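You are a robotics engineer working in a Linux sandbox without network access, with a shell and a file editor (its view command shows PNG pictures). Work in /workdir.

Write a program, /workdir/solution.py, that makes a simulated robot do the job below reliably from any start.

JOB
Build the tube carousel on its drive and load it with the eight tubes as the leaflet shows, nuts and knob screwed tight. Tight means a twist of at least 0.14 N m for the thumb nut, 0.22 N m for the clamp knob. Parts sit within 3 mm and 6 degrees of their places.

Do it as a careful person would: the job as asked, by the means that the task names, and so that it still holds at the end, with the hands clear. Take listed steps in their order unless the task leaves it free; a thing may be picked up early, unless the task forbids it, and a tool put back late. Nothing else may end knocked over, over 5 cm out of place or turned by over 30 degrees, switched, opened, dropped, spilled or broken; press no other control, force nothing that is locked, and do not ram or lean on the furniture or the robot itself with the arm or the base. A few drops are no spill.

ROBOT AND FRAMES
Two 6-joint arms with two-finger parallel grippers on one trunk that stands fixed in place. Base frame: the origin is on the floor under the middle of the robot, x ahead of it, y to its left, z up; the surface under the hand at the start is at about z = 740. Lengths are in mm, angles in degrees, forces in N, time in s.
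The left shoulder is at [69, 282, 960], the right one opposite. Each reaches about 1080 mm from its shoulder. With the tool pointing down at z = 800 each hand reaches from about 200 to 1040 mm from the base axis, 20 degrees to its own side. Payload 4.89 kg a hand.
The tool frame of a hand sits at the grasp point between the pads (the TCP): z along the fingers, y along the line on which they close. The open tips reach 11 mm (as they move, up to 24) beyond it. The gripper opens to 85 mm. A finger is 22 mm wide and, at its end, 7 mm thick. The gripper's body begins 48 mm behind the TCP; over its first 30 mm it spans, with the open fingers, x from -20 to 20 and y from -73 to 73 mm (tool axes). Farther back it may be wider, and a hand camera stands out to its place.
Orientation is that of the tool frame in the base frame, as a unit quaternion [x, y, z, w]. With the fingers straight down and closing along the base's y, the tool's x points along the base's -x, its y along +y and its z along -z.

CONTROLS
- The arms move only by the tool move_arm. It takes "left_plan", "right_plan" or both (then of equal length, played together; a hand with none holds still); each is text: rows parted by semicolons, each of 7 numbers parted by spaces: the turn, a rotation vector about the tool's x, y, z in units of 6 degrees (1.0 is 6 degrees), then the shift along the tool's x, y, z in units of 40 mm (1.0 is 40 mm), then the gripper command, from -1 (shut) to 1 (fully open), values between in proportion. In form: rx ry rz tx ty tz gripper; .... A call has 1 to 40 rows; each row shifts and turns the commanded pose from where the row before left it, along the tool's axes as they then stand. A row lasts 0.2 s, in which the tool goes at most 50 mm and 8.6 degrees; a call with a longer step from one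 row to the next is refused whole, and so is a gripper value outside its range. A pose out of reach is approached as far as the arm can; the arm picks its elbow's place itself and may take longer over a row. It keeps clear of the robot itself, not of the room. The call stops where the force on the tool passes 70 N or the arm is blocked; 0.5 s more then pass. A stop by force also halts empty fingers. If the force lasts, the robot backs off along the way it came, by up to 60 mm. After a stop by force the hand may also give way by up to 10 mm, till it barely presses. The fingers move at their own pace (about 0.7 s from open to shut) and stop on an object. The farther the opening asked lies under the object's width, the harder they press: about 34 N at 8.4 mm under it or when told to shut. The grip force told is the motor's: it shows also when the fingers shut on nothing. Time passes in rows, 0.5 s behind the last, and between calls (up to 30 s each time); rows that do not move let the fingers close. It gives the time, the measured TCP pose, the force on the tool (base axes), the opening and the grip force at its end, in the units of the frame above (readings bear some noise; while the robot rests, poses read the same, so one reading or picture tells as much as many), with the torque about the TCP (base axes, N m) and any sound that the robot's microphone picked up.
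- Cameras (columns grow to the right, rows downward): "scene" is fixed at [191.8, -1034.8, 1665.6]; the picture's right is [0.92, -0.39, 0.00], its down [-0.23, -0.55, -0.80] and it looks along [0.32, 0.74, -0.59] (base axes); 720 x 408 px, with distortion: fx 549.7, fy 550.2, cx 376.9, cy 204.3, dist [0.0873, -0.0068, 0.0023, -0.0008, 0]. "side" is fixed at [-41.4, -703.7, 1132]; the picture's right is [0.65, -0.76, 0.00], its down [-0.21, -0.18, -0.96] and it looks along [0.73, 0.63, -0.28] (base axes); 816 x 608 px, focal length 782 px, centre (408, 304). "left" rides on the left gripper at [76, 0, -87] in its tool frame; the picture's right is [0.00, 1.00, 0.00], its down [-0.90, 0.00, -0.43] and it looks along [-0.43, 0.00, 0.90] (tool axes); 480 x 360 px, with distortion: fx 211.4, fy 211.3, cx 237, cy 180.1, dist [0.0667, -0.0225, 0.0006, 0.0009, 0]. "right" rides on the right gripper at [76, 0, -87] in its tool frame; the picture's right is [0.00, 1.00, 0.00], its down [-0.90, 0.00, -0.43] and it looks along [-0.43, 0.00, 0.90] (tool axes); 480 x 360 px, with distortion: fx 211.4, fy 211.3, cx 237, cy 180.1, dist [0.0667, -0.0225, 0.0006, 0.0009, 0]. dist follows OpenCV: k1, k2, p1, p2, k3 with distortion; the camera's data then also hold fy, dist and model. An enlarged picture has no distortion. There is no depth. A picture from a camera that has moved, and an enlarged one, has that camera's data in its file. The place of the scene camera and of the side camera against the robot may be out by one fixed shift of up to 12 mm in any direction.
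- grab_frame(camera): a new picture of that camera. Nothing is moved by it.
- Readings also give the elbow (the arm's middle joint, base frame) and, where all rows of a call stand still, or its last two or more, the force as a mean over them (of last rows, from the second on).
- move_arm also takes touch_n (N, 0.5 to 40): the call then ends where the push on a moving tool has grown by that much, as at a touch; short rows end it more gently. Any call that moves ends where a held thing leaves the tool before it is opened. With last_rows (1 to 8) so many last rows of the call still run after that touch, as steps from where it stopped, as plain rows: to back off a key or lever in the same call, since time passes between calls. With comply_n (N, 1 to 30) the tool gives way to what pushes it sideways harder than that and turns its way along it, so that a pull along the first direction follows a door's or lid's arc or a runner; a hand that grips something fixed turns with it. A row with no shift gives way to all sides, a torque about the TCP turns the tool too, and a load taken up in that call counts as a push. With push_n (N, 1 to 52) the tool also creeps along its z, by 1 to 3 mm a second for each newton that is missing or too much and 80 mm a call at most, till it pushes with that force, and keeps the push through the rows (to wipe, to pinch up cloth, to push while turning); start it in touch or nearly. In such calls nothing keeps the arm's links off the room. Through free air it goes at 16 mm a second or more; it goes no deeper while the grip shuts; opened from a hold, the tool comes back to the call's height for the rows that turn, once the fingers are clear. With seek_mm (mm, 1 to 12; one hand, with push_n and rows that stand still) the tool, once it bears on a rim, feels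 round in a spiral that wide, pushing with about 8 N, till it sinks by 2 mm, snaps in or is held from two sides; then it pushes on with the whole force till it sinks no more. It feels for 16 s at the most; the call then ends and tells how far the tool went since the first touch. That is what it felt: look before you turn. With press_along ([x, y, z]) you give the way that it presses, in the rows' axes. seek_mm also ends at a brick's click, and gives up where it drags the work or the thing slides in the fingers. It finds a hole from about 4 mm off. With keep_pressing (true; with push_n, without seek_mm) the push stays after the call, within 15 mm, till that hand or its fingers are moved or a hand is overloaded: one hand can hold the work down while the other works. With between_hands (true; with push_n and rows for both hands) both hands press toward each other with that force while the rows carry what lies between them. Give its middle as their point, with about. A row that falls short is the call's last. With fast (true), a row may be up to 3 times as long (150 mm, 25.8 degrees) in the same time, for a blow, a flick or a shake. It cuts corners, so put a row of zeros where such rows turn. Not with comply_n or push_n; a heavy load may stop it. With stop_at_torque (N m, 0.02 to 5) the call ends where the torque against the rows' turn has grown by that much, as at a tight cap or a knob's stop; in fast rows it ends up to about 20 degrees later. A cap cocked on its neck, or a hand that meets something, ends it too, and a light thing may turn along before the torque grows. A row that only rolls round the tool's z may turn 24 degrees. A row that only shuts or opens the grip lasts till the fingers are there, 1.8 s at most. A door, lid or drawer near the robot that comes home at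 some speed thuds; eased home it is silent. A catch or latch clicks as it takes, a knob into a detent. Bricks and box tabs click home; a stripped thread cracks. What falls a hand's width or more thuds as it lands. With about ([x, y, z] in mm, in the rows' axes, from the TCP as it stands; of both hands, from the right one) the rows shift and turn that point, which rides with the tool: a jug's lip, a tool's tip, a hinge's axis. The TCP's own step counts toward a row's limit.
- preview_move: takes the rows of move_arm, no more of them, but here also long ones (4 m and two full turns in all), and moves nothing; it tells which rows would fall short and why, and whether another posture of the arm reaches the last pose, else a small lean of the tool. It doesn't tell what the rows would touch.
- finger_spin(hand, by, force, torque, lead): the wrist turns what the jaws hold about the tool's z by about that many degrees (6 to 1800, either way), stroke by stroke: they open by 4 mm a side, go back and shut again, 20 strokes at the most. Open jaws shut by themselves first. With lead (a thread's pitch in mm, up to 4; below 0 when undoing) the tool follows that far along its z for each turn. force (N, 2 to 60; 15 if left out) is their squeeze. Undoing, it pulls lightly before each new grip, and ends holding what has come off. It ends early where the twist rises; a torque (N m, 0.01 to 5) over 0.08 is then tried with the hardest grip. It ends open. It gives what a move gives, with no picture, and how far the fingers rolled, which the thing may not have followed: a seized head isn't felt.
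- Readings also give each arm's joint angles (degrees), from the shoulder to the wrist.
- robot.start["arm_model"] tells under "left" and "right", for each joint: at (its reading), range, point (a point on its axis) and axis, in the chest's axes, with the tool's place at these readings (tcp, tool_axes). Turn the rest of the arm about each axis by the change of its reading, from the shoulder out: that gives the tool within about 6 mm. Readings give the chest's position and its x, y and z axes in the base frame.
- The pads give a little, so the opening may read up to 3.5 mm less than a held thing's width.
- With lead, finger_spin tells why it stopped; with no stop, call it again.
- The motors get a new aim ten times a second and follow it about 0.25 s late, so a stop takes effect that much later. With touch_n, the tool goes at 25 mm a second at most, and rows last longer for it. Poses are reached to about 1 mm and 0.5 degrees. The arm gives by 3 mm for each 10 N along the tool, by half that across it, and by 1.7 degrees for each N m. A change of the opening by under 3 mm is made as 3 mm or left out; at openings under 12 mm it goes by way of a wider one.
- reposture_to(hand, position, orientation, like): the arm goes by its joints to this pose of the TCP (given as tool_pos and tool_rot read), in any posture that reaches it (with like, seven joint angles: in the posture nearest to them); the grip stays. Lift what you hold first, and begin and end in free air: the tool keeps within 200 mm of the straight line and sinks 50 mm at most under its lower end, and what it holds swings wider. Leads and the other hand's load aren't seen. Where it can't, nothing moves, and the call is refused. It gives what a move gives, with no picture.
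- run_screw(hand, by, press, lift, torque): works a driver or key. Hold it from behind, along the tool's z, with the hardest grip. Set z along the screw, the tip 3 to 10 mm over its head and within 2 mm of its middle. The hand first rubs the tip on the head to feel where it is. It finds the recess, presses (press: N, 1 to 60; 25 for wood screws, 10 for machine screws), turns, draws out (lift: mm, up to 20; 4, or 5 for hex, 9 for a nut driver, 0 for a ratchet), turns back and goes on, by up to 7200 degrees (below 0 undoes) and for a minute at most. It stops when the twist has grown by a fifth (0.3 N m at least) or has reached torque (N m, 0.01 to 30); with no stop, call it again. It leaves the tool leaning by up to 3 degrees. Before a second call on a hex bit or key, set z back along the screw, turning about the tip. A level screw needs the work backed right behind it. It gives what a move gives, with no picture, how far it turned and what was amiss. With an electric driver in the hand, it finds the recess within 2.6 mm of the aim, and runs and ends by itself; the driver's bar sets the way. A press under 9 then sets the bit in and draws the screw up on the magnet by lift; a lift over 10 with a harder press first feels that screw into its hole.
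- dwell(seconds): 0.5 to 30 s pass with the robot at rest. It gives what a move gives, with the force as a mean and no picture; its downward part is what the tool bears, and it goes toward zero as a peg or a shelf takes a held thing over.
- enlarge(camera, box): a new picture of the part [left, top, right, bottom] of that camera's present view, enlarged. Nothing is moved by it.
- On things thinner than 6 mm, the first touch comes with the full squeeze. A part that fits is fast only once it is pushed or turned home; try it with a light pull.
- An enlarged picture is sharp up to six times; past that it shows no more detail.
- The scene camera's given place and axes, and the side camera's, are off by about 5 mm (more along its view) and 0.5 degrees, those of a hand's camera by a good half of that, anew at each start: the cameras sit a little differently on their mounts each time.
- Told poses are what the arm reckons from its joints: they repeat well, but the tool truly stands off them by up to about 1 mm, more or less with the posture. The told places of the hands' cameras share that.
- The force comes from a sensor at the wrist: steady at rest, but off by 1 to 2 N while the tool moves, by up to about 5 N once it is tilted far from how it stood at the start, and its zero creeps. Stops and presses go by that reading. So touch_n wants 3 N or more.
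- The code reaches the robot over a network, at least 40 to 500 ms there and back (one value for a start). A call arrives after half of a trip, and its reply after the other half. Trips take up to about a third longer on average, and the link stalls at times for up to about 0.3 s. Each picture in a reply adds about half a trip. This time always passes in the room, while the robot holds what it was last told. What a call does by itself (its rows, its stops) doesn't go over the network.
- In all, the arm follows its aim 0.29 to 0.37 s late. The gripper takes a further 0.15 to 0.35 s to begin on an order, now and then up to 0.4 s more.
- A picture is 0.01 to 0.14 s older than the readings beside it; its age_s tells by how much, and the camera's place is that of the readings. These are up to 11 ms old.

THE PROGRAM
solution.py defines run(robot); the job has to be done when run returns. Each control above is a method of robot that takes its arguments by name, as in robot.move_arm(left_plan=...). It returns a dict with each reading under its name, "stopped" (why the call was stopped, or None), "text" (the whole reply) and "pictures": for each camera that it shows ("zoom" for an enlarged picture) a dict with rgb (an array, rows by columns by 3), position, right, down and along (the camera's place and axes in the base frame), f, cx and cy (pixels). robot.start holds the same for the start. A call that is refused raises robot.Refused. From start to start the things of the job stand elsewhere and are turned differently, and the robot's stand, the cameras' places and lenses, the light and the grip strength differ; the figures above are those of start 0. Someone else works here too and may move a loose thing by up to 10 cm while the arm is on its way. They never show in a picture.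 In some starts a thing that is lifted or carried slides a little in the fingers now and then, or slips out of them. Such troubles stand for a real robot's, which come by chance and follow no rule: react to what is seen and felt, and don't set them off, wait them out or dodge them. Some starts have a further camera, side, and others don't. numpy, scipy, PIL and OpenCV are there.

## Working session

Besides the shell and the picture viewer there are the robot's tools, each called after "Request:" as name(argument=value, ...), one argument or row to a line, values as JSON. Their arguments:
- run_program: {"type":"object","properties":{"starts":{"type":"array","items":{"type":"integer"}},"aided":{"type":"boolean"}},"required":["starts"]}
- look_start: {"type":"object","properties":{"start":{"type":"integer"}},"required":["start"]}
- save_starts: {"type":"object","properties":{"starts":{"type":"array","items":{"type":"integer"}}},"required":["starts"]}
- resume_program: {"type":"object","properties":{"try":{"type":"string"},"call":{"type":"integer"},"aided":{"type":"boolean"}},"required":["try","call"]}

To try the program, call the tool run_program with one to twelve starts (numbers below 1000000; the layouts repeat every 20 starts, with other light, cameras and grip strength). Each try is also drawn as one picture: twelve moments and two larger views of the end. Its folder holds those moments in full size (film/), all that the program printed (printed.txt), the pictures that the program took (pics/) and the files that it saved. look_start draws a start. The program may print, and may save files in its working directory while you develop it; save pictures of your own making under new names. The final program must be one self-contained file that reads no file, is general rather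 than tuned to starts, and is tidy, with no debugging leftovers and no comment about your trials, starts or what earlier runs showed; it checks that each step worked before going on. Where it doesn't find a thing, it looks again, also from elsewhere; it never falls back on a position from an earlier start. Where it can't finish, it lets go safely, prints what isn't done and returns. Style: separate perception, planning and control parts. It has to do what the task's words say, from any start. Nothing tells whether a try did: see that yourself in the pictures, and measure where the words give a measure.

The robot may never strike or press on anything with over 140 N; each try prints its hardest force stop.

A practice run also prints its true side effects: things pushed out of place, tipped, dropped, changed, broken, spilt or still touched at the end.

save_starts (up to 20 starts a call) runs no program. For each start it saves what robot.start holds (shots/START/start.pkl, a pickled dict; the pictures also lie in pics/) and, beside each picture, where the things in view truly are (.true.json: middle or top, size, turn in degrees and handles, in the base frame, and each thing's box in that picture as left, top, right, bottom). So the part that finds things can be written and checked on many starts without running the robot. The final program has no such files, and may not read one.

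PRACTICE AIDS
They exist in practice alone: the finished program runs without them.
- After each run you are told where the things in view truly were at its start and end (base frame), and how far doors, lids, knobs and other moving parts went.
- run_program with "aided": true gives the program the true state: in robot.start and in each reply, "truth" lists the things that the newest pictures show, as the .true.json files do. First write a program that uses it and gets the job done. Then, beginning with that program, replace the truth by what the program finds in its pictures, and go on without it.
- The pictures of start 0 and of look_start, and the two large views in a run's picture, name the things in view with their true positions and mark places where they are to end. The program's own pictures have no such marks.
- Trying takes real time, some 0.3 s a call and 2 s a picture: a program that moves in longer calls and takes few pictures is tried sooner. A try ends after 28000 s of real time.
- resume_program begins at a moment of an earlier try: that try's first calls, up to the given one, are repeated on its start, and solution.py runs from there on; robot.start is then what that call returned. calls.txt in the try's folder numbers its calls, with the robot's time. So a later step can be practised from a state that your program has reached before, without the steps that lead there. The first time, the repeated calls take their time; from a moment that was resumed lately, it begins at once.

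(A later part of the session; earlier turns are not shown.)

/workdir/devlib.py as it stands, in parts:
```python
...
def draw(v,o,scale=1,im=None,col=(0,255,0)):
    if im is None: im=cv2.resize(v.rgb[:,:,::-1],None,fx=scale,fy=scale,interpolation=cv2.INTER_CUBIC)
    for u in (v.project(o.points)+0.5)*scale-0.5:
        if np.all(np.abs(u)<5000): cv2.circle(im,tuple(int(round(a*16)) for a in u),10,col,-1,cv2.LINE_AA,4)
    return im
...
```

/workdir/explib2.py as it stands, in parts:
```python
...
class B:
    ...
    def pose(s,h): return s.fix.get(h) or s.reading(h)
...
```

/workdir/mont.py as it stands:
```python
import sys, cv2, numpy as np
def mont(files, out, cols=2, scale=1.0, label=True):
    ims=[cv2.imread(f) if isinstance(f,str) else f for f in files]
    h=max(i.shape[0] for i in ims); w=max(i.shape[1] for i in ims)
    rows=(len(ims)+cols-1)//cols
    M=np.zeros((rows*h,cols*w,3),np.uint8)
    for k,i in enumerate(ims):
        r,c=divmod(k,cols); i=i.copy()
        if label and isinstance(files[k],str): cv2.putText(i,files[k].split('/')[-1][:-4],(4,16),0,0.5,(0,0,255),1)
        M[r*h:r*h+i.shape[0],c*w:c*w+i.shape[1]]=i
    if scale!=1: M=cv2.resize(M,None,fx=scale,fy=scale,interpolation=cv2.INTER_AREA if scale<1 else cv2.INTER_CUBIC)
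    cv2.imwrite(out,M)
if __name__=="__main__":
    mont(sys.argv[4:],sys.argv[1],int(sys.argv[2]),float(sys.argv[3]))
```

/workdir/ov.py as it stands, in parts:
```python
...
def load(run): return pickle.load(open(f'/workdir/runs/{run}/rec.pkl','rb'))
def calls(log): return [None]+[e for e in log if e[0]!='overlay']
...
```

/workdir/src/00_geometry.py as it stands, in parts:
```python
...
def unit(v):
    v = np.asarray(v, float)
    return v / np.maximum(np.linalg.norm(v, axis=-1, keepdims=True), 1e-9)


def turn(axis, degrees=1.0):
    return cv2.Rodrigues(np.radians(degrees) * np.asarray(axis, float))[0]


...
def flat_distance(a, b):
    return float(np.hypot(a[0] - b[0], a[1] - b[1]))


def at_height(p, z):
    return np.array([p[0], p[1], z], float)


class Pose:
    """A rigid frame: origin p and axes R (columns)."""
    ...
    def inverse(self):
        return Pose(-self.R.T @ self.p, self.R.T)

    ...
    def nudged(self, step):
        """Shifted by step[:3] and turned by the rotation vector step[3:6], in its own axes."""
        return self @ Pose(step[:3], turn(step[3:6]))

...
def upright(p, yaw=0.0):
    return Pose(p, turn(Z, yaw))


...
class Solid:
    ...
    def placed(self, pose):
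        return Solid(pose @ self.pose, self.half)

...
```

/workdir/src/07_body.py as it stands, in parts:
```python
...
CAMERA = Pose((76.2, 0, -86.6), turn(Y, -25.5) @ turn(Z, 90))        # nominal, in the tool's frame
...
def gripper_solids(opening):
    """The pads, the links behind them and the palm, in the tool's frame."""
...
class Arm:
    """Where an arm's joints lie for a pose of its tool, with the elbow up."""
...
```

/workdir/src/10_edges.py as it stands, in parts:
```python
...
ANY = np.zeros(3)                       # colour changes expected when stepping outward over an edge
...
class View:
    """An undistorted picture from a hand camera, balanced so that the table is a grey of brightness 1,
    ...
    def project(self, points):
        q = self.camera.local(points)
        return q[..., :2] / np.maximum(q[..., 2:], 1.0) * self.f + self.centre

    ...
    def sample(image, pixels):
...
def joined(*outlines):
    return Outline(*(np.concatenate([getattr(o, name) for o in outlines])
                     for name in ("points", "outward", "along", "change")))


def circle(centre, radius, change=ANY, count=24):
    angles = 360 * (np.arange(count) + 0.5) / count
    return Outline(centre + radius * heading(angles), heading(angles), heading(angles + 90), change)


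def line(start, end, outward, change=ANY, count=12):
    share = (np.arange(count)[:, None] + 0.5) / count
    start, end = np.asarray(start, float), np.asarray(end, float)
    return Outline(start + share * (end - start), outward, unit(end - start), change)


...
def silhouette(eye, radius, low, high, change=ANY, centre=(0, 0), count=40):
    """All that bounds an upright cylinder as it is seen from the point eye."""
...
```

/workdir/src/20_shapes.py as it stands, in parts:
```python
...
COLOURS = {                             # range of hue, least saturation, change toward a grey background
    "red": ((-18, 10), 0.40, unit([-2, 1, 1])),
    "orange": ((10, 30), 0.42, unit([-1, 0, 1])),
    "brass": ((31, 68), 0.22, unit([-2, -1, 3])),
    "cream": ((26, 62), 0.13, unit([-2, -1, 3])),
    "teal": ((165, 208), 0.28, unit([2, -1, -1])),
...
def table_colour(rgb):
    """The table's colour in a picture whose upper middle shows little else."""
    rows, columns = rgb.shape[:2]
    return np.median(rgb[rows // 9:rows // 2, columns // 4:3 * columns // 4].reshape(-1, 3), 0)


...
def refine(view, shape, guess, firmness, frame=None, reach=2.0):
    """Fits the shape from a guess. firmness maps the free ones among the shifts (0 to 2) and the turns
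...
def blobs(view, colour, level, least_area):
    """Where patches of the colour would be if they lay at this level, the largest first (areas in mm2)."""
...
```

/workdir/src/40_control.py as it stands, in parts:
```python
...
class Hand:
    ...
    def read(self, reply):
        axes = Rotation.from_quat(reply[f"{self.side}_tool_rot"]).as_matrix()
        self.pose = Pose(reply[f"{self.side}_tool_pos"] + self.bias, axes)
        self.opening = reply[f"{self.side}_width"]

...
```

Request:
run_program(
  starts=[1,7,2,3],
  aided=true,
)

```text
start 1: the program ran to its end; ended at 229 s after 142 calls; force stops 0; side effects: none; picture: runs/016_start1/film.png
truly, at the start (base frame, mm): thrust ring middle [425.0, 25.0, 746.0], turned -40.0 degrees; lower disc middle [660.0, 285.0, 772.0], turned -101.0 degrees; upper disc middle [697.0, -173.0, 751.0], turned -91.0 degrees; spacer middle [514.0, -19.0, 760.0], turned 47.0 degrees; spacer middle [995.0, 331.0, 760.0], turned -46.0 degrees; spacer middle [594.0, 422.0, 760.0], turned 50.0 degrees; spacer middle [702.0, 555.0, 760.0], turned -98.0 degrees; cream-capped saline tube middle [805.0, 350.0, 794.0], turned -90.0 degrees; cream-capped saline tube middle [853.0, 300.0, 794.0], turned -90.0 degrees; blue-capped broth tube middle [805.0, 250.0, 794.0], turned -90.0 degrees; blue-capped broth tube middle [853.0, 200.0, 794.0], turned -90.0 degrees; blue-capped broth tube middle [805.0, 300.0, 794.0], turned -90.0 degrees; blue-capped broth tube middle [853.0, 350.0, 794.0], turned -90.0 degrees; cream-capped saline tube middle [853.0, 250.0, 794.0], turned -90.0 degrees; cream-capped saline tube middle [805.0, 200.0, 794.0], turned -90.0 degrees; thumb nut middle [561.0, -45.0, 747.0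], turned 22.0 degrees
truly, at the end (base frame, mm): thrust ring middle [425.0, 25.0, 746.0], turned -40.0 degrees; lower disc middle [660.0, 285.0, 772.0], turned -101.0 degrees; upper disc middle [697.0, -173.0, 751.0], turned -91.0 degrees; spacer middle [514.0, -19.0, 760.0], turned 47.0 degrees; spacer middle [995.0, 331.0, 760.0], turned -46.0 degrees; spacer middle [594.0, 422.0, 760.0], turned 50.0 degrees; spacer middle [702.0, 555.0, 760.0], turned -98.0 degrees; cream-capped saline tube middle [805.0, 350.0, 794.0], turned -90.0 degrees; cream-capped saline tube middle [853.0, 300.0, 794.0], turned -90.0 degrees; blue-capped broth tube middle [805.0, 250.0, 794.0], turned -90.0 degrees; blue-capped broth tube middle [853.0, 200.0, 794.0], turned -90.0 degrees; blue-capped broth tube middle [805.0, 300.0, 794.0], turned -90.0 degrees; blue-capped broth tube middle [853.0, 350.0, 794.0], turned -90.0 degrees; cream-capped saline tube middle [853.0, 250.0, 794.0], turned -90.0 degrees; cream-capped saline tube middle [805.0, 200.0, 794.0], turned -90.0 degrees; thumb nut middle [543.0, -101.0, 747.0], turned 34.0 degrees
The carousel is built, tightened and loaded.

start 7: the program ran to its end; ended at 216 s after 141 calls; force stops 0; side effects: none; picture: runs/016_start7/film.png
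truly, at the start (base frame, mm): thrust ring middle [527.0, 112.0, 746.0], turned 135.0 degrees; lower disc middle [666.0, 254.0, 772.0], turned -90.0 degrees; upper disc middle [715.0, -150.0, 751.0], turned -81.0 degrees; spacer middle [925.0, 435.0, 760.0], turned -80.0 degrees; spacer middle [793.0, 123.0, 760.0], turned 21.0 degrees; spacer middle [646.0, 386.0, 760.0], turned -119.0 degrees; spacer middle [451.0, 88.0, 760.0], turned -106.0 degrees; cream-capped saline tube middle [805.0, 350.0, 794.0], turned -90.0 degrees; cream-capped saline tube middle [853.0, 300.0, 794.0], turned -90.0 degrees; blue-capped broth tube middle [805.0, 250.0, 794.0], turned -90.0 degrees; blue-capped broth tube middle [853.0, 200.0, 794.0], turned -90.0 degrees; blue-capped broth tube middle [805.0, 300.0, 794.0], turned -90.0 degrees; blue-capped broth tube middle [853.0, 350.0, 794.0], turned -90.0 degrees; cream-capped saline tube middle [853.0, 250.0, 794.0], turned -90.0 degrees; cream-capped saline tube middle [805.0, 200.0, 794.0], turned -90.0 degrees; thumb nut middle [757.0, 73.0, 747.0], turned 54.0 degrees
truly, at the end (base frame, mm): thrust ring middle [527.0, 112.0, 746.0], turned 135.0 degrees; lower disc middle [666.0, 254.0, 772.0], turned -90.0 degrees; upper disc middle [715.0, -150.0, 751.0], turned -81.0 degrees; spacer middle [925.0, 435.0, 760.0], turned -80.0 degrees; spacer middle [793.0, 123.0, 760.0], turned 21.0 degrees; spacer middle [646.0, 386.0, 760.0], turned -119.0 degrees; spacer middle [451.0, 88.0, 760.0], turned -106.0 degrees; cream-capped saline tube middle [805.0, 350.0, 794.0], turned -90.0 degrees; cream-capped saline tube middle [853.0, 300.0, 794.0], turned -90.0 degrees; blue-capped broth tube middle [805.0, 250.0, 794.0],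 turned -90.0 degrees; blue-capped broth tube middle [853.0, 200.0, 794.0], turned -90.0 degrees; blue-capped broth tube middle [805.0, 300.0, 794.0], turned -90.0 degrees; blue-capped broth tube middle [853.0, 350.0, 794.0], turned -90.0 degrees; cream-capped saline tube middle [853.0, 250.0, 794.0], turned -90.0 degrees; cream-capped saline tube middle [805.0, 200.0, 794.0], turned -90.0 degrees; thumb nut middle [393.0, 179.0, 747.0], turned 136.0 degrees
The carousel is built, tightened and loaded.

start 2: the program ran to its end; ended at 500 s after 317 calls; force stops 0; side effects: none; picture: runs/016_start2/film.png
truly, at the start (base frame, mm): thrust ring middle [487.0, 322.0, 746.0], turned -108.0 degrees; lower disc middle [671.0, 250.0, 772.0], turned -92.0 degrees; upper disc middle [717.0, -159.0, 751.0], turned -87.0 degrees; spacer middle [703.0, 410.0, 760.0], turned 137.0 degrees; spacer middle [635.0, 521.0, 760.0], turned -32.0 degrees; spacer middle [908.0, 440.0, 760.0], turned -71.0 degrees; spacer middle [503.0, 111.0, 760.0], turned 129.0 degrees; cream-capped saline tube middle [805.0, 350.0, 794.0], turned -90.0 degrees; cream-capped saline tube middle [853.0, 300.0, 794.0], turned -90.0 degrees; blue-capped broth tube middle [805.0, 250.0, 794.0], turned -90.0 degrees; blue-capped broth tube middle [853.0, 200.0, 794.0], turned -90.0 degrees; blue-capped broth tube middle [805.0, 300.0, 794.0], turned -90.0 degrees; blue-capped broth tube middle [853.0, 350.0, 794.0], turned -90.0 degrees; cream-capped saline tube middle [853.0, 250.0, 794.0], turned -90.0 degrees; cream-capped saline tube middle [805.0, 200.0, 794.0], turned -90.0 degrees; thumb nut middle [737.0, -294.0, 747.0], turned -80.0 degrees
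truly, at the end (base frame, mm): thrust ring middle [503.0, 373.0, 746.0], turned -98.0 degrees; lower disc middle [671.0, 250.0, 772.0], turned -92.0 degrees; upper disc middle [717.0, -159.0, 751.0], turned -87.0 degrees; spacer middle [520.0, 243.0, 760.0], turned 117.0 degrees; spacer middle [405.0, 380.0, 760.0], turned -46.0 degrees; spacer middle [591.0, 401.0, 760.0], turned -67.0 degrees; spacer middle [515.0, 105.0, 760.0], turned 144.0 degrees; cream-capped saline tube middle [441.0, 88.0, 790.0], turned -90.0 degrees; cream-capped saline tube middle [853.0, 300.0, 794.0], turned -90.0 degrees; blue-capped broth tube middle [458.0, 243.0, 749.0], turned -19.0 degrees; blue-capped broth tube middle [853.0, 200.0, 794.0], turned -90.0 degrees; blue-capped broth tube middle [429.0, 197.0, 790.0], turned -90.0 degrees; blue-capped broth tube middle [853.0, 350.0, 794.0], turned -90.0 degrees; cream-capped saline tube middle [565.0, -40.0, 749.0], turned -21.0 degrees; cream-capped saline tube middle [483.0, 20.0, 790.0], turned -90.0 degrees; thumb nut middle [604.0, -146.0, 747.0], turned 67.0 degrees
The carousel is built, tightened and loaded.

start 3: the program ran to its end; ended at 522 s after 299 calls; force stops 0; side effects: none; picture: runs/016_start3/film.png
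truly, at the start (base frame, mm): thrust ring middle [604.0, 420.0, 746.0], turned 156.0 degrees; lower disc middle [583.0, 230.0, 772.0], turned -88.0 degrees; upper disc middle [643.0, -233.0, 751.0], turned -76.0 degrees; spacer middle [446.0, 94.0, 760.0], turned -78.0 degrees; spacer middle [504.0, 429.0, 760.0], turned -160.0 degrees; spacer middle [827.0, 423.0, 760.0], turned 158.0 degrees; spacer middle [665.0, 367.0, 760.0], turned -96.0 degrees; cream-capped saline tube middle [755.0, 300.0, 794.0], turned -90.0 degrees; cream-capped saline tube middle [803.0, 250.0, 794.0], turned -90.0 degrees; blue-capped broth tube middle [755.0, 200.0, 794.0], turned -90.0 degrees; blue-capped broth tube middle [803.0, 150.0, 794.0], turned -90.0 degrees; blue-capped broth tube middle [755.0, 250.0, 794.0], turned -90.0 degrees; blue-capped broth tube middle [803.0, 300.0, 794.0], turned -90.0 degrees; cream-capped saline tube middle [803.0, 200.0, 794.0], turned -90.0 degrees; cream-capped saline tube middle [755.0, 150.0, 794.0], turned -90.0 degrees; thumb nut middle [469.0, -253.0, 747.0], turned 26.0 degrees
truly, at the end (base frame, mm): thrust ring middle [394.0, 149.0, 746.0], turned 152.0 degrees; lower disc middle [583.0, 230.0, 772.0], turned -88.0 degrees; upper disc middle [643.0, -233.0, 751.0], turned -76.0 degrees; spacer middle [475.0, 82.0, 760.0], turned -82.0 degrees; spacer middle [359.0, 329.0, 760.0], turned -175.0 degrees; spacer middle [414.0, 251.0, 760.0], turned -106.0 degrees; cream-capped saline tube middle [353.0, 51.0, 790.0], turned -90.0 degrees; cream-capped saline tube middle [803.0, 250.0, 794.0], turned -90.0 degrees; blue-capped broth tube middle [434.0, 11.0, 790.0], turned -90.0 degrees; blue-capped broth tube middle [803.0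, 150.0, 794.0], turned -90.0 degrees; blue-capped broth tube middle [449.0, 95.0, 749.0], turned -54.0 degrees; blue-capped broth tube middle [803.0, 300.0, 794.0], turned -90.0 degrees; cream-capped saline tube middle [351.0, -36.0, 790.0], turned -90.0 degrees; cream-capped saline tube middle [469.0, -95.0, 790.0], turned -98.0 degrees; thumb nut middle [510.0, -241.0, 747.0], turned 31.0 degrees; thumb nut middle [421.0, -152.0, 750.0], turned -157.0 degrees
The carousel is built, tightened and loaded.
```

```bash
cd /workdir && for s in 1 7 2 3; do echo == $s; grep -h "DROP\|SAMPLE\|ERR\|LOST" runs/016_start$s/trace.txt | sed -e "s/{'name': '[a-z -]*', //; s/'size': \[[^]]*\], //; s/'foot_top_z'.*}//" | cut -c1-150 | awk '/ERR/{e++; if(e>2) next} {print}'; done
```

```text
== 1
84 122 DROP thumb nut 0 75 [-0.  0.  0.]
90 134 LOST
98 151 DROP thumb nut 50 0 [ 0. -0.  0.]
108 161 SAMPLE thumb nut | right 101 [103, 105, 107] 'centre': [543.0, -101.0, 747.0], 'yaw': 34.0, 'tilt': 0,  [543.0, -101.0, 747.0] from [ 544.33 -
115 176 DROP thumb nut 30 0 [-0. -0.  0.]
119 181 LOST
126 195 DROP thumb nut 30 0 [28.72 -8.67  0.  ]
130 198 LOST
139 224 DROP clamp knob 0 75 [ 0. -0.  0.]
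142 229 ERR the right hand has no clear way to [ 470. -200. 1000.]
142 229 ERR the right hand has no clear way to [ 400. -380. 1060.]
== 7
102 143 DROP thumb nut 0 75 [ 0. -0.  0.]
114 161 SAMPLE thumb nut | left 107 [109, 111, 113] 'centre': [393.0, 179.0, 747.0], 'yaw': 136.0, 'tilt': 180,  [393.0, 179.0, 747.0] from [470. 200.
117 168 ERR the thumb nut isn't where it was seen
125 184 DROP thumb nut 30 0 [-14.4    4.21   0.  ]
129 187 LOST
138 212 DROP clamp knob 0 75 [-0. -0.  0.]
141 216 ERR the right hand has no clear way to [ 470. -200. 1000.]
== 2
88 124 DROP thumb nut 0 75 [-0. -0.  0.]
94 136 LOST
102 152 DROP thumb nut 135 0 [  1.22 -14.95   0.  ]
106 155 LOST
113 169 DROP thumb nut 50 0 [0. 0. 0.]
117 173 LOST
124 188 DROP thumb nut 50 0 [0. 0. 0.]
134 199 SAMPLE thumb nut | right 127 [129, 131, 133] 'centre': [604.0, -146.0, 747.0], 'yaw': 67.0, 'tilt': 180,  [604.0, -146.0, 747.0] from [ 604.36
141 213 DROP clamp knob 30 0 [-1.75 14.9   0.  ]
145 216 LOST
153 237 DROP spacer 30 0 [23.55 18.59  0.  ]
163 247 SAMPLE spacer | left 156 [158, 160, 162] 'centre': [591.0, 401.0, 760.0], 'yaw': -67.0, 'tilt': 0,  [591.0, 401.0, 760.0] from [564.97 379.54 
170 262 DROP spacer 135 0 [ 9.02 11.99  0.  ]
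180 270 SAMPLE spacer | left 173 [175, 177, 179] 'centre': [520.0, 243.0, 760.0], 'yaw': 117.0, 'tilt': 0,  [520.0, 243.0, 760.0] from [504.49 219.27 
187 284 DROP spacer 135 0 [  9.64 -11.49   0.  ]
197 294 SAMPLE spacer | left 190 [192, 194, 196] 'centre': [515.0, 105.0, 760.0], 'yaw': 144.0, 'tilt': 0,  [515.0, 105.0, 760.0] from [504.55 119.31 
204 313 DROP spacer 30 0 [-0. -0.  0.]
214 324 SAMPLE spacer | left 207 [209, 211, 213] 'centre': [405.0, 380.0, 760.0], 'yaw': -46.0, 'tilt': 0,  [405.0, 380.0, 760.0] from [406.21 375.86 
221 338 DROP thrust ring 135 0 [ 0. -0.  0.]
231 350 SAMPLE thrust ring | left 224 [226, 228, 230] 'centre': [503.0, 373.0, 746.0], 'yaw': -98.0, 'tilt': 0,  [503.0, 373.0, 746.0] from [504.65 33
238 368 DROP blue-capped tube 135 0 [-12.73   7.94   0.  ]
248 377 SAMPLE blue-capped tube | left 241 [243, 245, 247] 'centre': [458.0, 243.0, 749.0], 'yaw': -19.0, 'tilt': 89,  [458.0, 243.0, 749.0] from [464
255 396 DROP blue-capped tube 30 0 [-11.41  27.75   0.  ]
265 405 SAMPLE blue-capped tube | left 258 [260, 262, 264] 'centre': [429.0, 197.0, 790.0], 'yaw': -90.0, 'tilt': 0,  [429.0, 197.0, 790.0] from [444.
272 424 DROP cream-capped tube 30 0 [-0. -0.  0.]
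282 433 SAMPLE cream-capped tube | left 275 [277, 279, 281] 'centre': [483.0, 20.0, 790.0], 'yaw': -90.0, 'tilt': 0,  [483.0, 20.0, 790.0] from [483.5
289 454 DROP cream-capped tube 30 0 [12.38 -8.46  0.  ]
299 464 SAMPLE cream-capped tube | left 292 [294, 296, 298] 'centre': [441.0, 88.0, 790.0], 'yaw': -90.0, 'tilt': 0,  [441.0, 88.0, 790.0] from [424.4
306 485 DROP cream-capped tube 50 0 [  5.51 -13.95   0.  ]
316 495 SAMPLE cream-capped tube | left 309 [311, 313, 315] 'centre': [565.0, -40.0, 749.0], 'yaw': -21.0, 'tilt': 89,  [565.0, -40.0, 749.0] from [52
== 3
81 123 DROP thumb nut 0 75 [0. 0. 0.]
87 136 LOST
94 150 DROP thumb nut 50 0 [14.48 -3.9   0.  ]
98 154 LOST
105 169 DROP thumb nut 135 0 [28.97  7.8   0.  ]
115 179 SAMPLE thumb nut | right 108 [110, 112, 114] 'centre': [510.0, -241.0, 747.0], 'yaw': 31.0, 'tilt': 0,  [510.0, -241.0, 747.0] from [ 473.26 -
122 194 DROP thumb nut 30 0 [ 0. -0.  0.]
126 199 LOST
128 203 ERR the clamp knob isn't where it was seen
137 226 DROP spacer 135 0 [-0. -0.  0.]
147 237 SAMPLE spacer | left 140 [142, 144, 146] 'centre': [453.0, 331.0, 760.0], 'yaw': 143.0, 'tilt': 0,  [453.0, 331.0, 760.0] from [450.88 328.54 
154 254 DROP spacer 30 0 [0. 0. 0.]
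164 265 SAMPLE spacer | left 157 [159, 161, 163] 'centre': [414.0, 251.0, 760.0], 'yaw': -106.0, 'tilt': 0,  [414.0, 251.0, 760.0] from [414.28 250.63
171 280 DROP spacer 50 0 [ 27.99 -10.79   0.  ]
181 291 SAMPLE spacer | left 174 [176, 178, 180] 'centre': [475.0, 82.0, 760.0], 'yaw': -82.0, 'tilt': 0,  [475.0, 82.0, 760.0] from [454.66  90.35 83
188 308 DROP spacer 50 0 [14.73 -2.85  0.  ]
195 315 ERR the left hand has no clear way to [359. 329. 835.]
203 335 DROP thrust ring 50 0 [ 0. -0.  0.]
213 346 SAMPLE thrust ring | left 206 [208, 210, 212] 'centre': [394.0, 149.0, 746.0], 'yaw': 152.0, 'tilt': 0,  [394.0, 149.0, 746.0] from [389.3  14
220 367 DROP blue-capped tube 30 0 [0. 0. 0.]
230 381 SAMPLE blue-capped tube | left 223 [225, 227, 229] 'centre': [434.0, 11.0, 790.0], 'yaw': -90.0, 'tilt': 0,  [434.0, 11.0, 790.0] from [434.16
237 403 DROP blue-capped tube 135 0 [29.56  5.14  0.  ]
247 414 SAMPLE blue-capped tube | left 240 [242, 244, 246] 'centre': [449.0, 95.0, 749.0], 'yaw': -54.0, 'tilt': 89,  [449.0, 95.0, 749.0] from [354.3
254 437 DROP cream-capped tube 30 0 [-5.46 13.97  0.  ]
264 449 SAMPLE cream-capped tube | left 257 [259, 261, 263] 'centre': [469.0, -95.0, 790.0], 'yaw': -98.0, 'tilt': 0,  [469.0, -95.0, 790.0] from [ 47
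271 472 DROP cream-capped tube 30 0 [0. 0. 0.]
281 483 SAMPLE cream-capped tube | left 274 [276, 278, 280] 'centre': [353.0, 51.0, 790.0], 'yaw': -90.0, 'tilt': 0,  [353.0, 51.0, 790.0] from [354.4
288 506 DROP cream-capped tube 30 0 [-26.03  14.92   0.  ]
298 517 SAMPLE cream-capped tube | left 291 [293, 295, 297] 'centre': [351.0, -36.0, 790.0], 'yaw': -90.0, 'tilt': 0,  [351.0, -36.0, 790.0] from [374
```

```bash
cd /workdir && python3 ov.py 016_start7 a 3 1 p109 p111 p113 016_start2 p129 p131 p133 p243 p245 p247 p311 p313 p315
```

```text
(no output)
```

View /workdir/view/a.png

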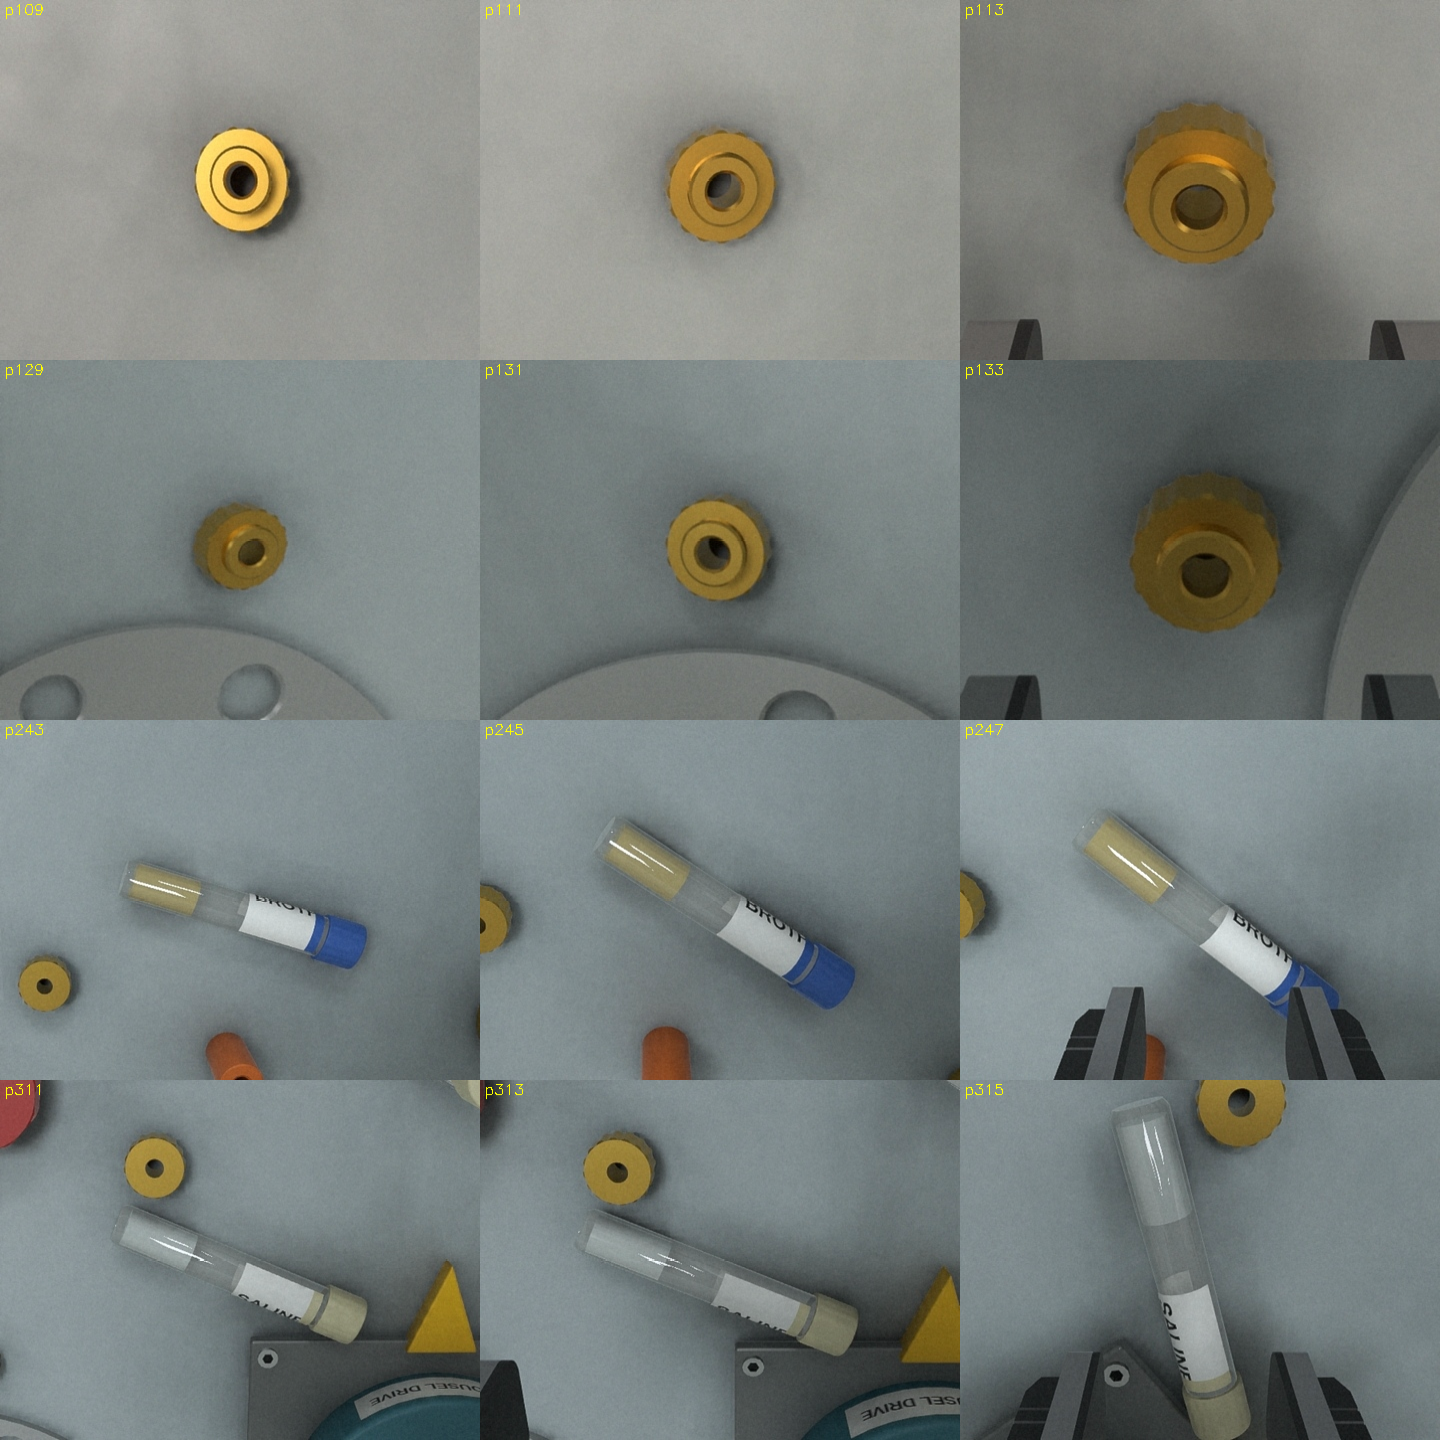

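```bash
cd /workdir && ls runs/016_start1/film runs/016_start1/pics | head -30; python3 - <<'EOF'
import cv2,glob,numpy as np
ims=[]
for s in (1,7):
    im=cv2.imread(f'/workdir/runs/016_start{s}/film.png'); ims.append(im[600:])
cv2.imwrite('/workdir/view/a.png',np.vstack(ims))
EOF
```

```text
runs/016_start1/film:
00_0s.png
01_21s.png
02_32s.png
03_51s.png
04_72s.png
05_83s.png
06_104s.png
07_122s.png
08_146s.png
09_177s.png
10_198s.png
11_229s.png

runs/016_start1/pics:
000_left.json
000_left.png
000_right.json
000_right.png
000_scene.json
000_scene.png
000_side.json
000_side.png
002_zoom.json
002_zoom.png
005_zoom.json
005_zoom.png
007_zoom.json
007_zoom.png
010_zoom.json
```

View /workdir/view/a.png

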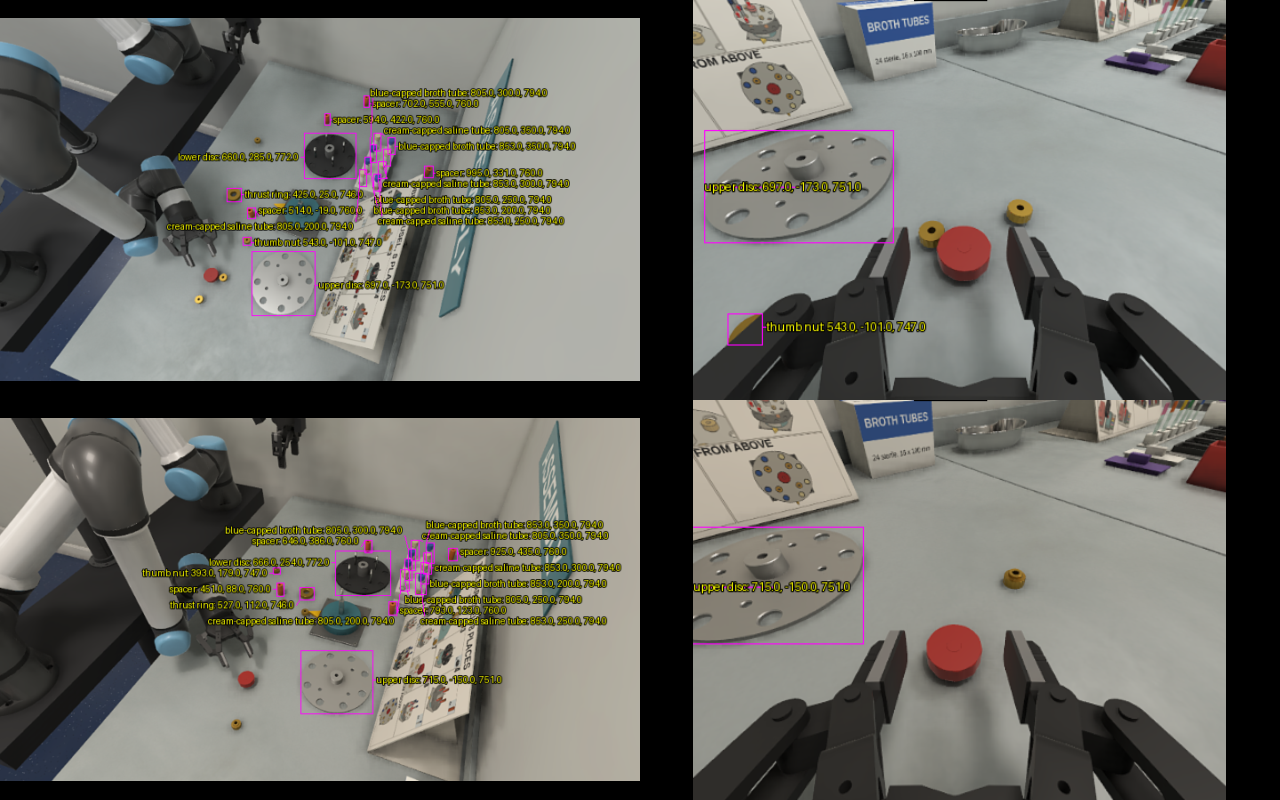

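```bash
cd /workdir && awk '$1>=440 && $1<=511' runs/014_start1/trace.txt | grep -v "PUT\|LOWER\|CONFIRM\|INSTALL" | grep "grip\|touch_n': 8\|seek\|locate upper\|q0.*v0" | cut -c1-170 | head -40; cat > t14.py <<'EOF'
exec(open('devlib.py').read())
from ov import load,calls
for run,n,side in (('016_start1',139,'right'),('016_start1',141,'right'),('016_start7',102,'left'),('016_start2',88,'left'),('016_start2',88,'right')):
    st,log=load(run); r=calls(log)[n][2]
    if side+'_tool_pos' not in r: continue
    tool=Pose(r[side+'_tool_pos'],Rotation.from_quat(r[side+'_tool_rot']).as_matrix()); a=Arm(side,tool)
    print(run,n,side,tool.p,tool.axis,r[side+'_joint angles'],r[side+'_elbow'],'|',a.bearing,a.roll,a.stretch,a.possible,a.elbow)
EOF
python3 t14.py
```

```text
450 1105     move l 12 {'touch_n': 8.0} [804.9, 250.6, 844.7] q6 -42.6 tilt 0 F [0.3, -0.6, -0.5] w 30.4 0.2 
455 1114   in grip blue-capped tube shift [-0.    0.   -0.04] turn [ 0.   -0.   -0.02] in tool [  0.11  -0.09 101.48] q0.45 v1.00
456 1114   locate upper disc [664.62  39.81 836.  ] moved [-0.84 -0.65] yaw -0.41 q0.70 v0.64 col 1.00
458 1121     move l 18 {'touch_n': 8.0} [693.4, 108.9, 892.8] q6 -0.2 tilt 0 F [-0.4, -0.1, 5.1] w 18.3 25.4 
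464 1131     move l 12 {'touch_n': 8.0} [804.6, 300.4, 844.8] q6 44.2 tilt 0 F [-0.3, -0.3, -0.5] w 30.8 0.2 
469 1141   in grip blue-capped tube shift [-0.01 -0.02 -0.01] turn [-0.   0.  -0.1] in tool [ -0.32   0.05 100.98] q0.48 v1.00
470 1141   locate upper disc [664.69  39.78 836.  ] moved [ 0.07 -0.03] yaw -0.46 q0.77 v0.43 col 1.00
472 1148     move l 18 {'touch_n': 8.0} [636.7, 108.8, 892.3] q6 2.3 tilt 0 F [-0.3, -0.3, 6.1] w 17.9 24.6 
478 1159     move l 12 {'touch_n': 8.0} [853.0, 200.0, 845.0] q6 -38.6 tilt 0 F [0.2, -0.6, -0.3] w 30.8 0.1 
483 1168   in grip blue-capped tube shift [-0.01  0.01 -0.09] turn [-0.   -0.    0.04] in tool [  0.07  -0.3  101.48] q0.45 v1.00
484 1168   locate upper disc [664.74  39.54 836.  ] moved [ 0.05 -0.24] yaw -0.27 q0.68 v0.46 col 1.00
486 1174     move l 18 {'touch_n': 8.0} [733.0, 67.8, 892.7] q6 3.2 tilt 0 F [-0.7, 0.0, 5.6] w 18.3 24.8 
492 1185     move l 12 {'touch_n': 8.0} [853.0, 349.8, 844.8] q6 40.7 tilt 0 F [0.1, -0.5, -0.7] w 30.8 0.1 
497 1196   in grip blue-capped tube shift [-0.   -0.01  0.02] turn [ 0.    0.   -0.06] in tool [ -0.93   0.27 101.6 ] q0.50 v1.00
498 1196   locate upper disc [664.7   40.34 836.  ] moved [-0.04  0.8 ] yaw -0.31 q0.73 v0.36 col 1.00
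500 1203     move l 19 {'touch_n': 8.0} [595.4, 69.3, 892.8] q6 6.7 tilt 0 F [-1.5, -0.1, 6.2] w 18.3 25.1 
506 1214     move l 12 {'touch_n': 8.0} [805.2, 200.2, 845.0] q6 6.5 tilt 0 F [-0.5, -0.6, -0.1] w 30.8 0.2 
511 1225   in grip cream-capped tube shift [ 0.    0.03 -1.79] turn [-0.   -0.   -0.25] in tool [ -0.23  -0.09 103.09] q0.00 v1.00
016_start1 139 right [ 469.2 -200.1  772.8] [ 0.72 -0.6  -0.34] [39.3, 55.7, 0.0, 128.2, 211.7, 157.4, -119.2] [326.9, -192.0, 1199.0] | 39.381653476176034 119.00018066191264 0.4382962758998589 False [ 328.52 -194.1  1199.67]
016_start1 141 right [ 469.3 -199.4  811.1] [ 0.72 -0.6  -0.34] [39.4, 49.0, 0.0, 130.5, 207.0, 157.5, -119.0] [303.0, -210.9, 1239.1] | 39.44569218966724 119.08746888479499 0.421232404383698 False [ 305.23 -212.67 1238.29]
016_start7 102 left [470.1 200.1 813.4] [ 0.74  0.62 -0.26] [40.2, 53.5, 0.0, 128.0, 214.1, 162.3, -123.6] [316.0, 194.1, 1213.1] | -40.18371815185745 -123.72353287169572 0.4399049911226457 False [ 318.12  196.46 1212.93]
016_start2 88 left [471.2 200.7 801.6] [ 0.74  0.62 -0.26] [40.0, 55.5, 0.0, 127.2, 215.9, 162.1, -124.5] [324.0, 190.0, 1201.0] | -40.008299598176855 -124.47252829126595 0.44619968815004174 False [ 325.63  191.55 1200.48]
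016_start2 88 right [ 398.5 -379.7 1061.1] [-0. -0. -1.] [-16.3, -24.3, 0.0, 120.8, 96.3, 90.1, -16.4] [-106.2, -363.9, 1346.9] | -16.24770854535069 16.362203539024776 0.4951787595840983 True [-107.31 -367.   1347.02]
```

```bash
cd /workdir
cat >> devlib.py <<'EOF'
class rec:
    def __init__(s,run):
        s.start,s.log=pickle.load(open(f'/workdir/runs/{run}/rec.pkl','rb')); s.C=[None]+[e for e in s.log if e[0]!='overlay']
        s.cal=next((e[2] for e in s.log if e[0]=='overlay' and e[1][1]=='cal'),None)
        s.samples=[e[2] for e in s.log if e[0]=='overlay' and e[1][1]=='sample']
        s.mount={}; s.white={}
        for e in s.C[1:]:
            if e[0]=='enlarge' and e[1]['camera'] not in s.white: s.white[e[1]['camera']]=table_colour(cv2.imdecode(e[2]['pictures']['zoom']['jpg'],1))
        import re
        L=[l for l in open(f'/workdir/runs/{run}/trace.txt') if ' calibrate ' in l]
        for side,l in zip(('left','right'),L):
            a=[np.array(x.split(),float) for x in re.findall(r'\[([^\]]*)\]',l)]; s.mount[side]=CAMERA.nudged(np.r_[a[0],a[1]])
            if side=='left': s.drive=upright(a[2],float(l.split('yaw')[1].split()[0]))
    def view(s,n,solids=()):
        e=s.C[n]; side=e[1]['camera']; p=dict(e[2]['pictures']['zoom']); p['rgb']=cv2.imdecode(p['jpg'],1)
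        axes=Rotation.from_matrix(np.array([p[k] for k in ('right','down','along')]).T).as_matrix()
        tool=Pose(p['position'],axes)@CAMERA.inverse()
        w=next((x[2][side+'_width'] for x in s.C[n:0:-1] if side+'_width' in x[2]),85)
        v=View(p,tool,s.mount[side],s.white[side],list(solids)+[x.placed(tool) for x in gripper_solids(w)]); v.opening=w
        return v
EOF
cat > t15.py <<'EOF'
exec(open('devlib.py').read())
ims=[]
R=rec('016_start7'); v=R.view(113)
def rings(v,pose,L,scale=2):
    im=None
    for r,z in L: im=draw(v,circle(z*Z,r,ANY,30).placed(pose),scale,im)
    return im
inv=Pose((393,179,754),turn(Y,180))
s=refine(v,lambda eye:joined(silhouette(eye,10.6,4.3,14,COLOURS['brass'][2])),inv,{0:0,1:0},reach=3); print(s.pose.p,s.quality)
ims.append(rings(v,s.pose,[(10.4,4),(6.5,0),(7,4),(3.5,0)])[120:600,240:720])
# tube: unroll a strip along the axis
R=rec('016_start2')
for n,c,yaw in ((245,(458,243,749),0),(313,(565,-40,749),0)):
    v=R.view(n); best=None
    caps=blobs(v,'blue' if n==245 else 'cream',749,60); caps=sorted(caps,key=lambda p:abs(flat_distance(p,c)-42)); d=unit(at_height(caps[0]-c,0)); 
    a,b=np.meshgrid(np.arange(-60,60,.125),np.arange(-15,15,.125)); P=np.array(c)+a[...,None]*d+b[...,None]*np.cross(Z,d)
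    im=View.sample(v.rgb[:,:,::-1].copy(),v.project(P)); im=np.ascontiguousarray(im)
    for z in range(0,101,10): cv2.line(im,((z+10)*8,0),((z+10)*8,14),(0,0,255)); cv2.putText(im,str(z),((z+10)*8,26),0,.4,(0,0,255))
    ims.append(im)
cv2.imwrite('view/a.png',np.hstack([ims[0],np.vstack(ims[1:])]))
EOF
python3 t15.py
```

```text
[392.74 178.94 754.  ] 0.9318181818181818
```

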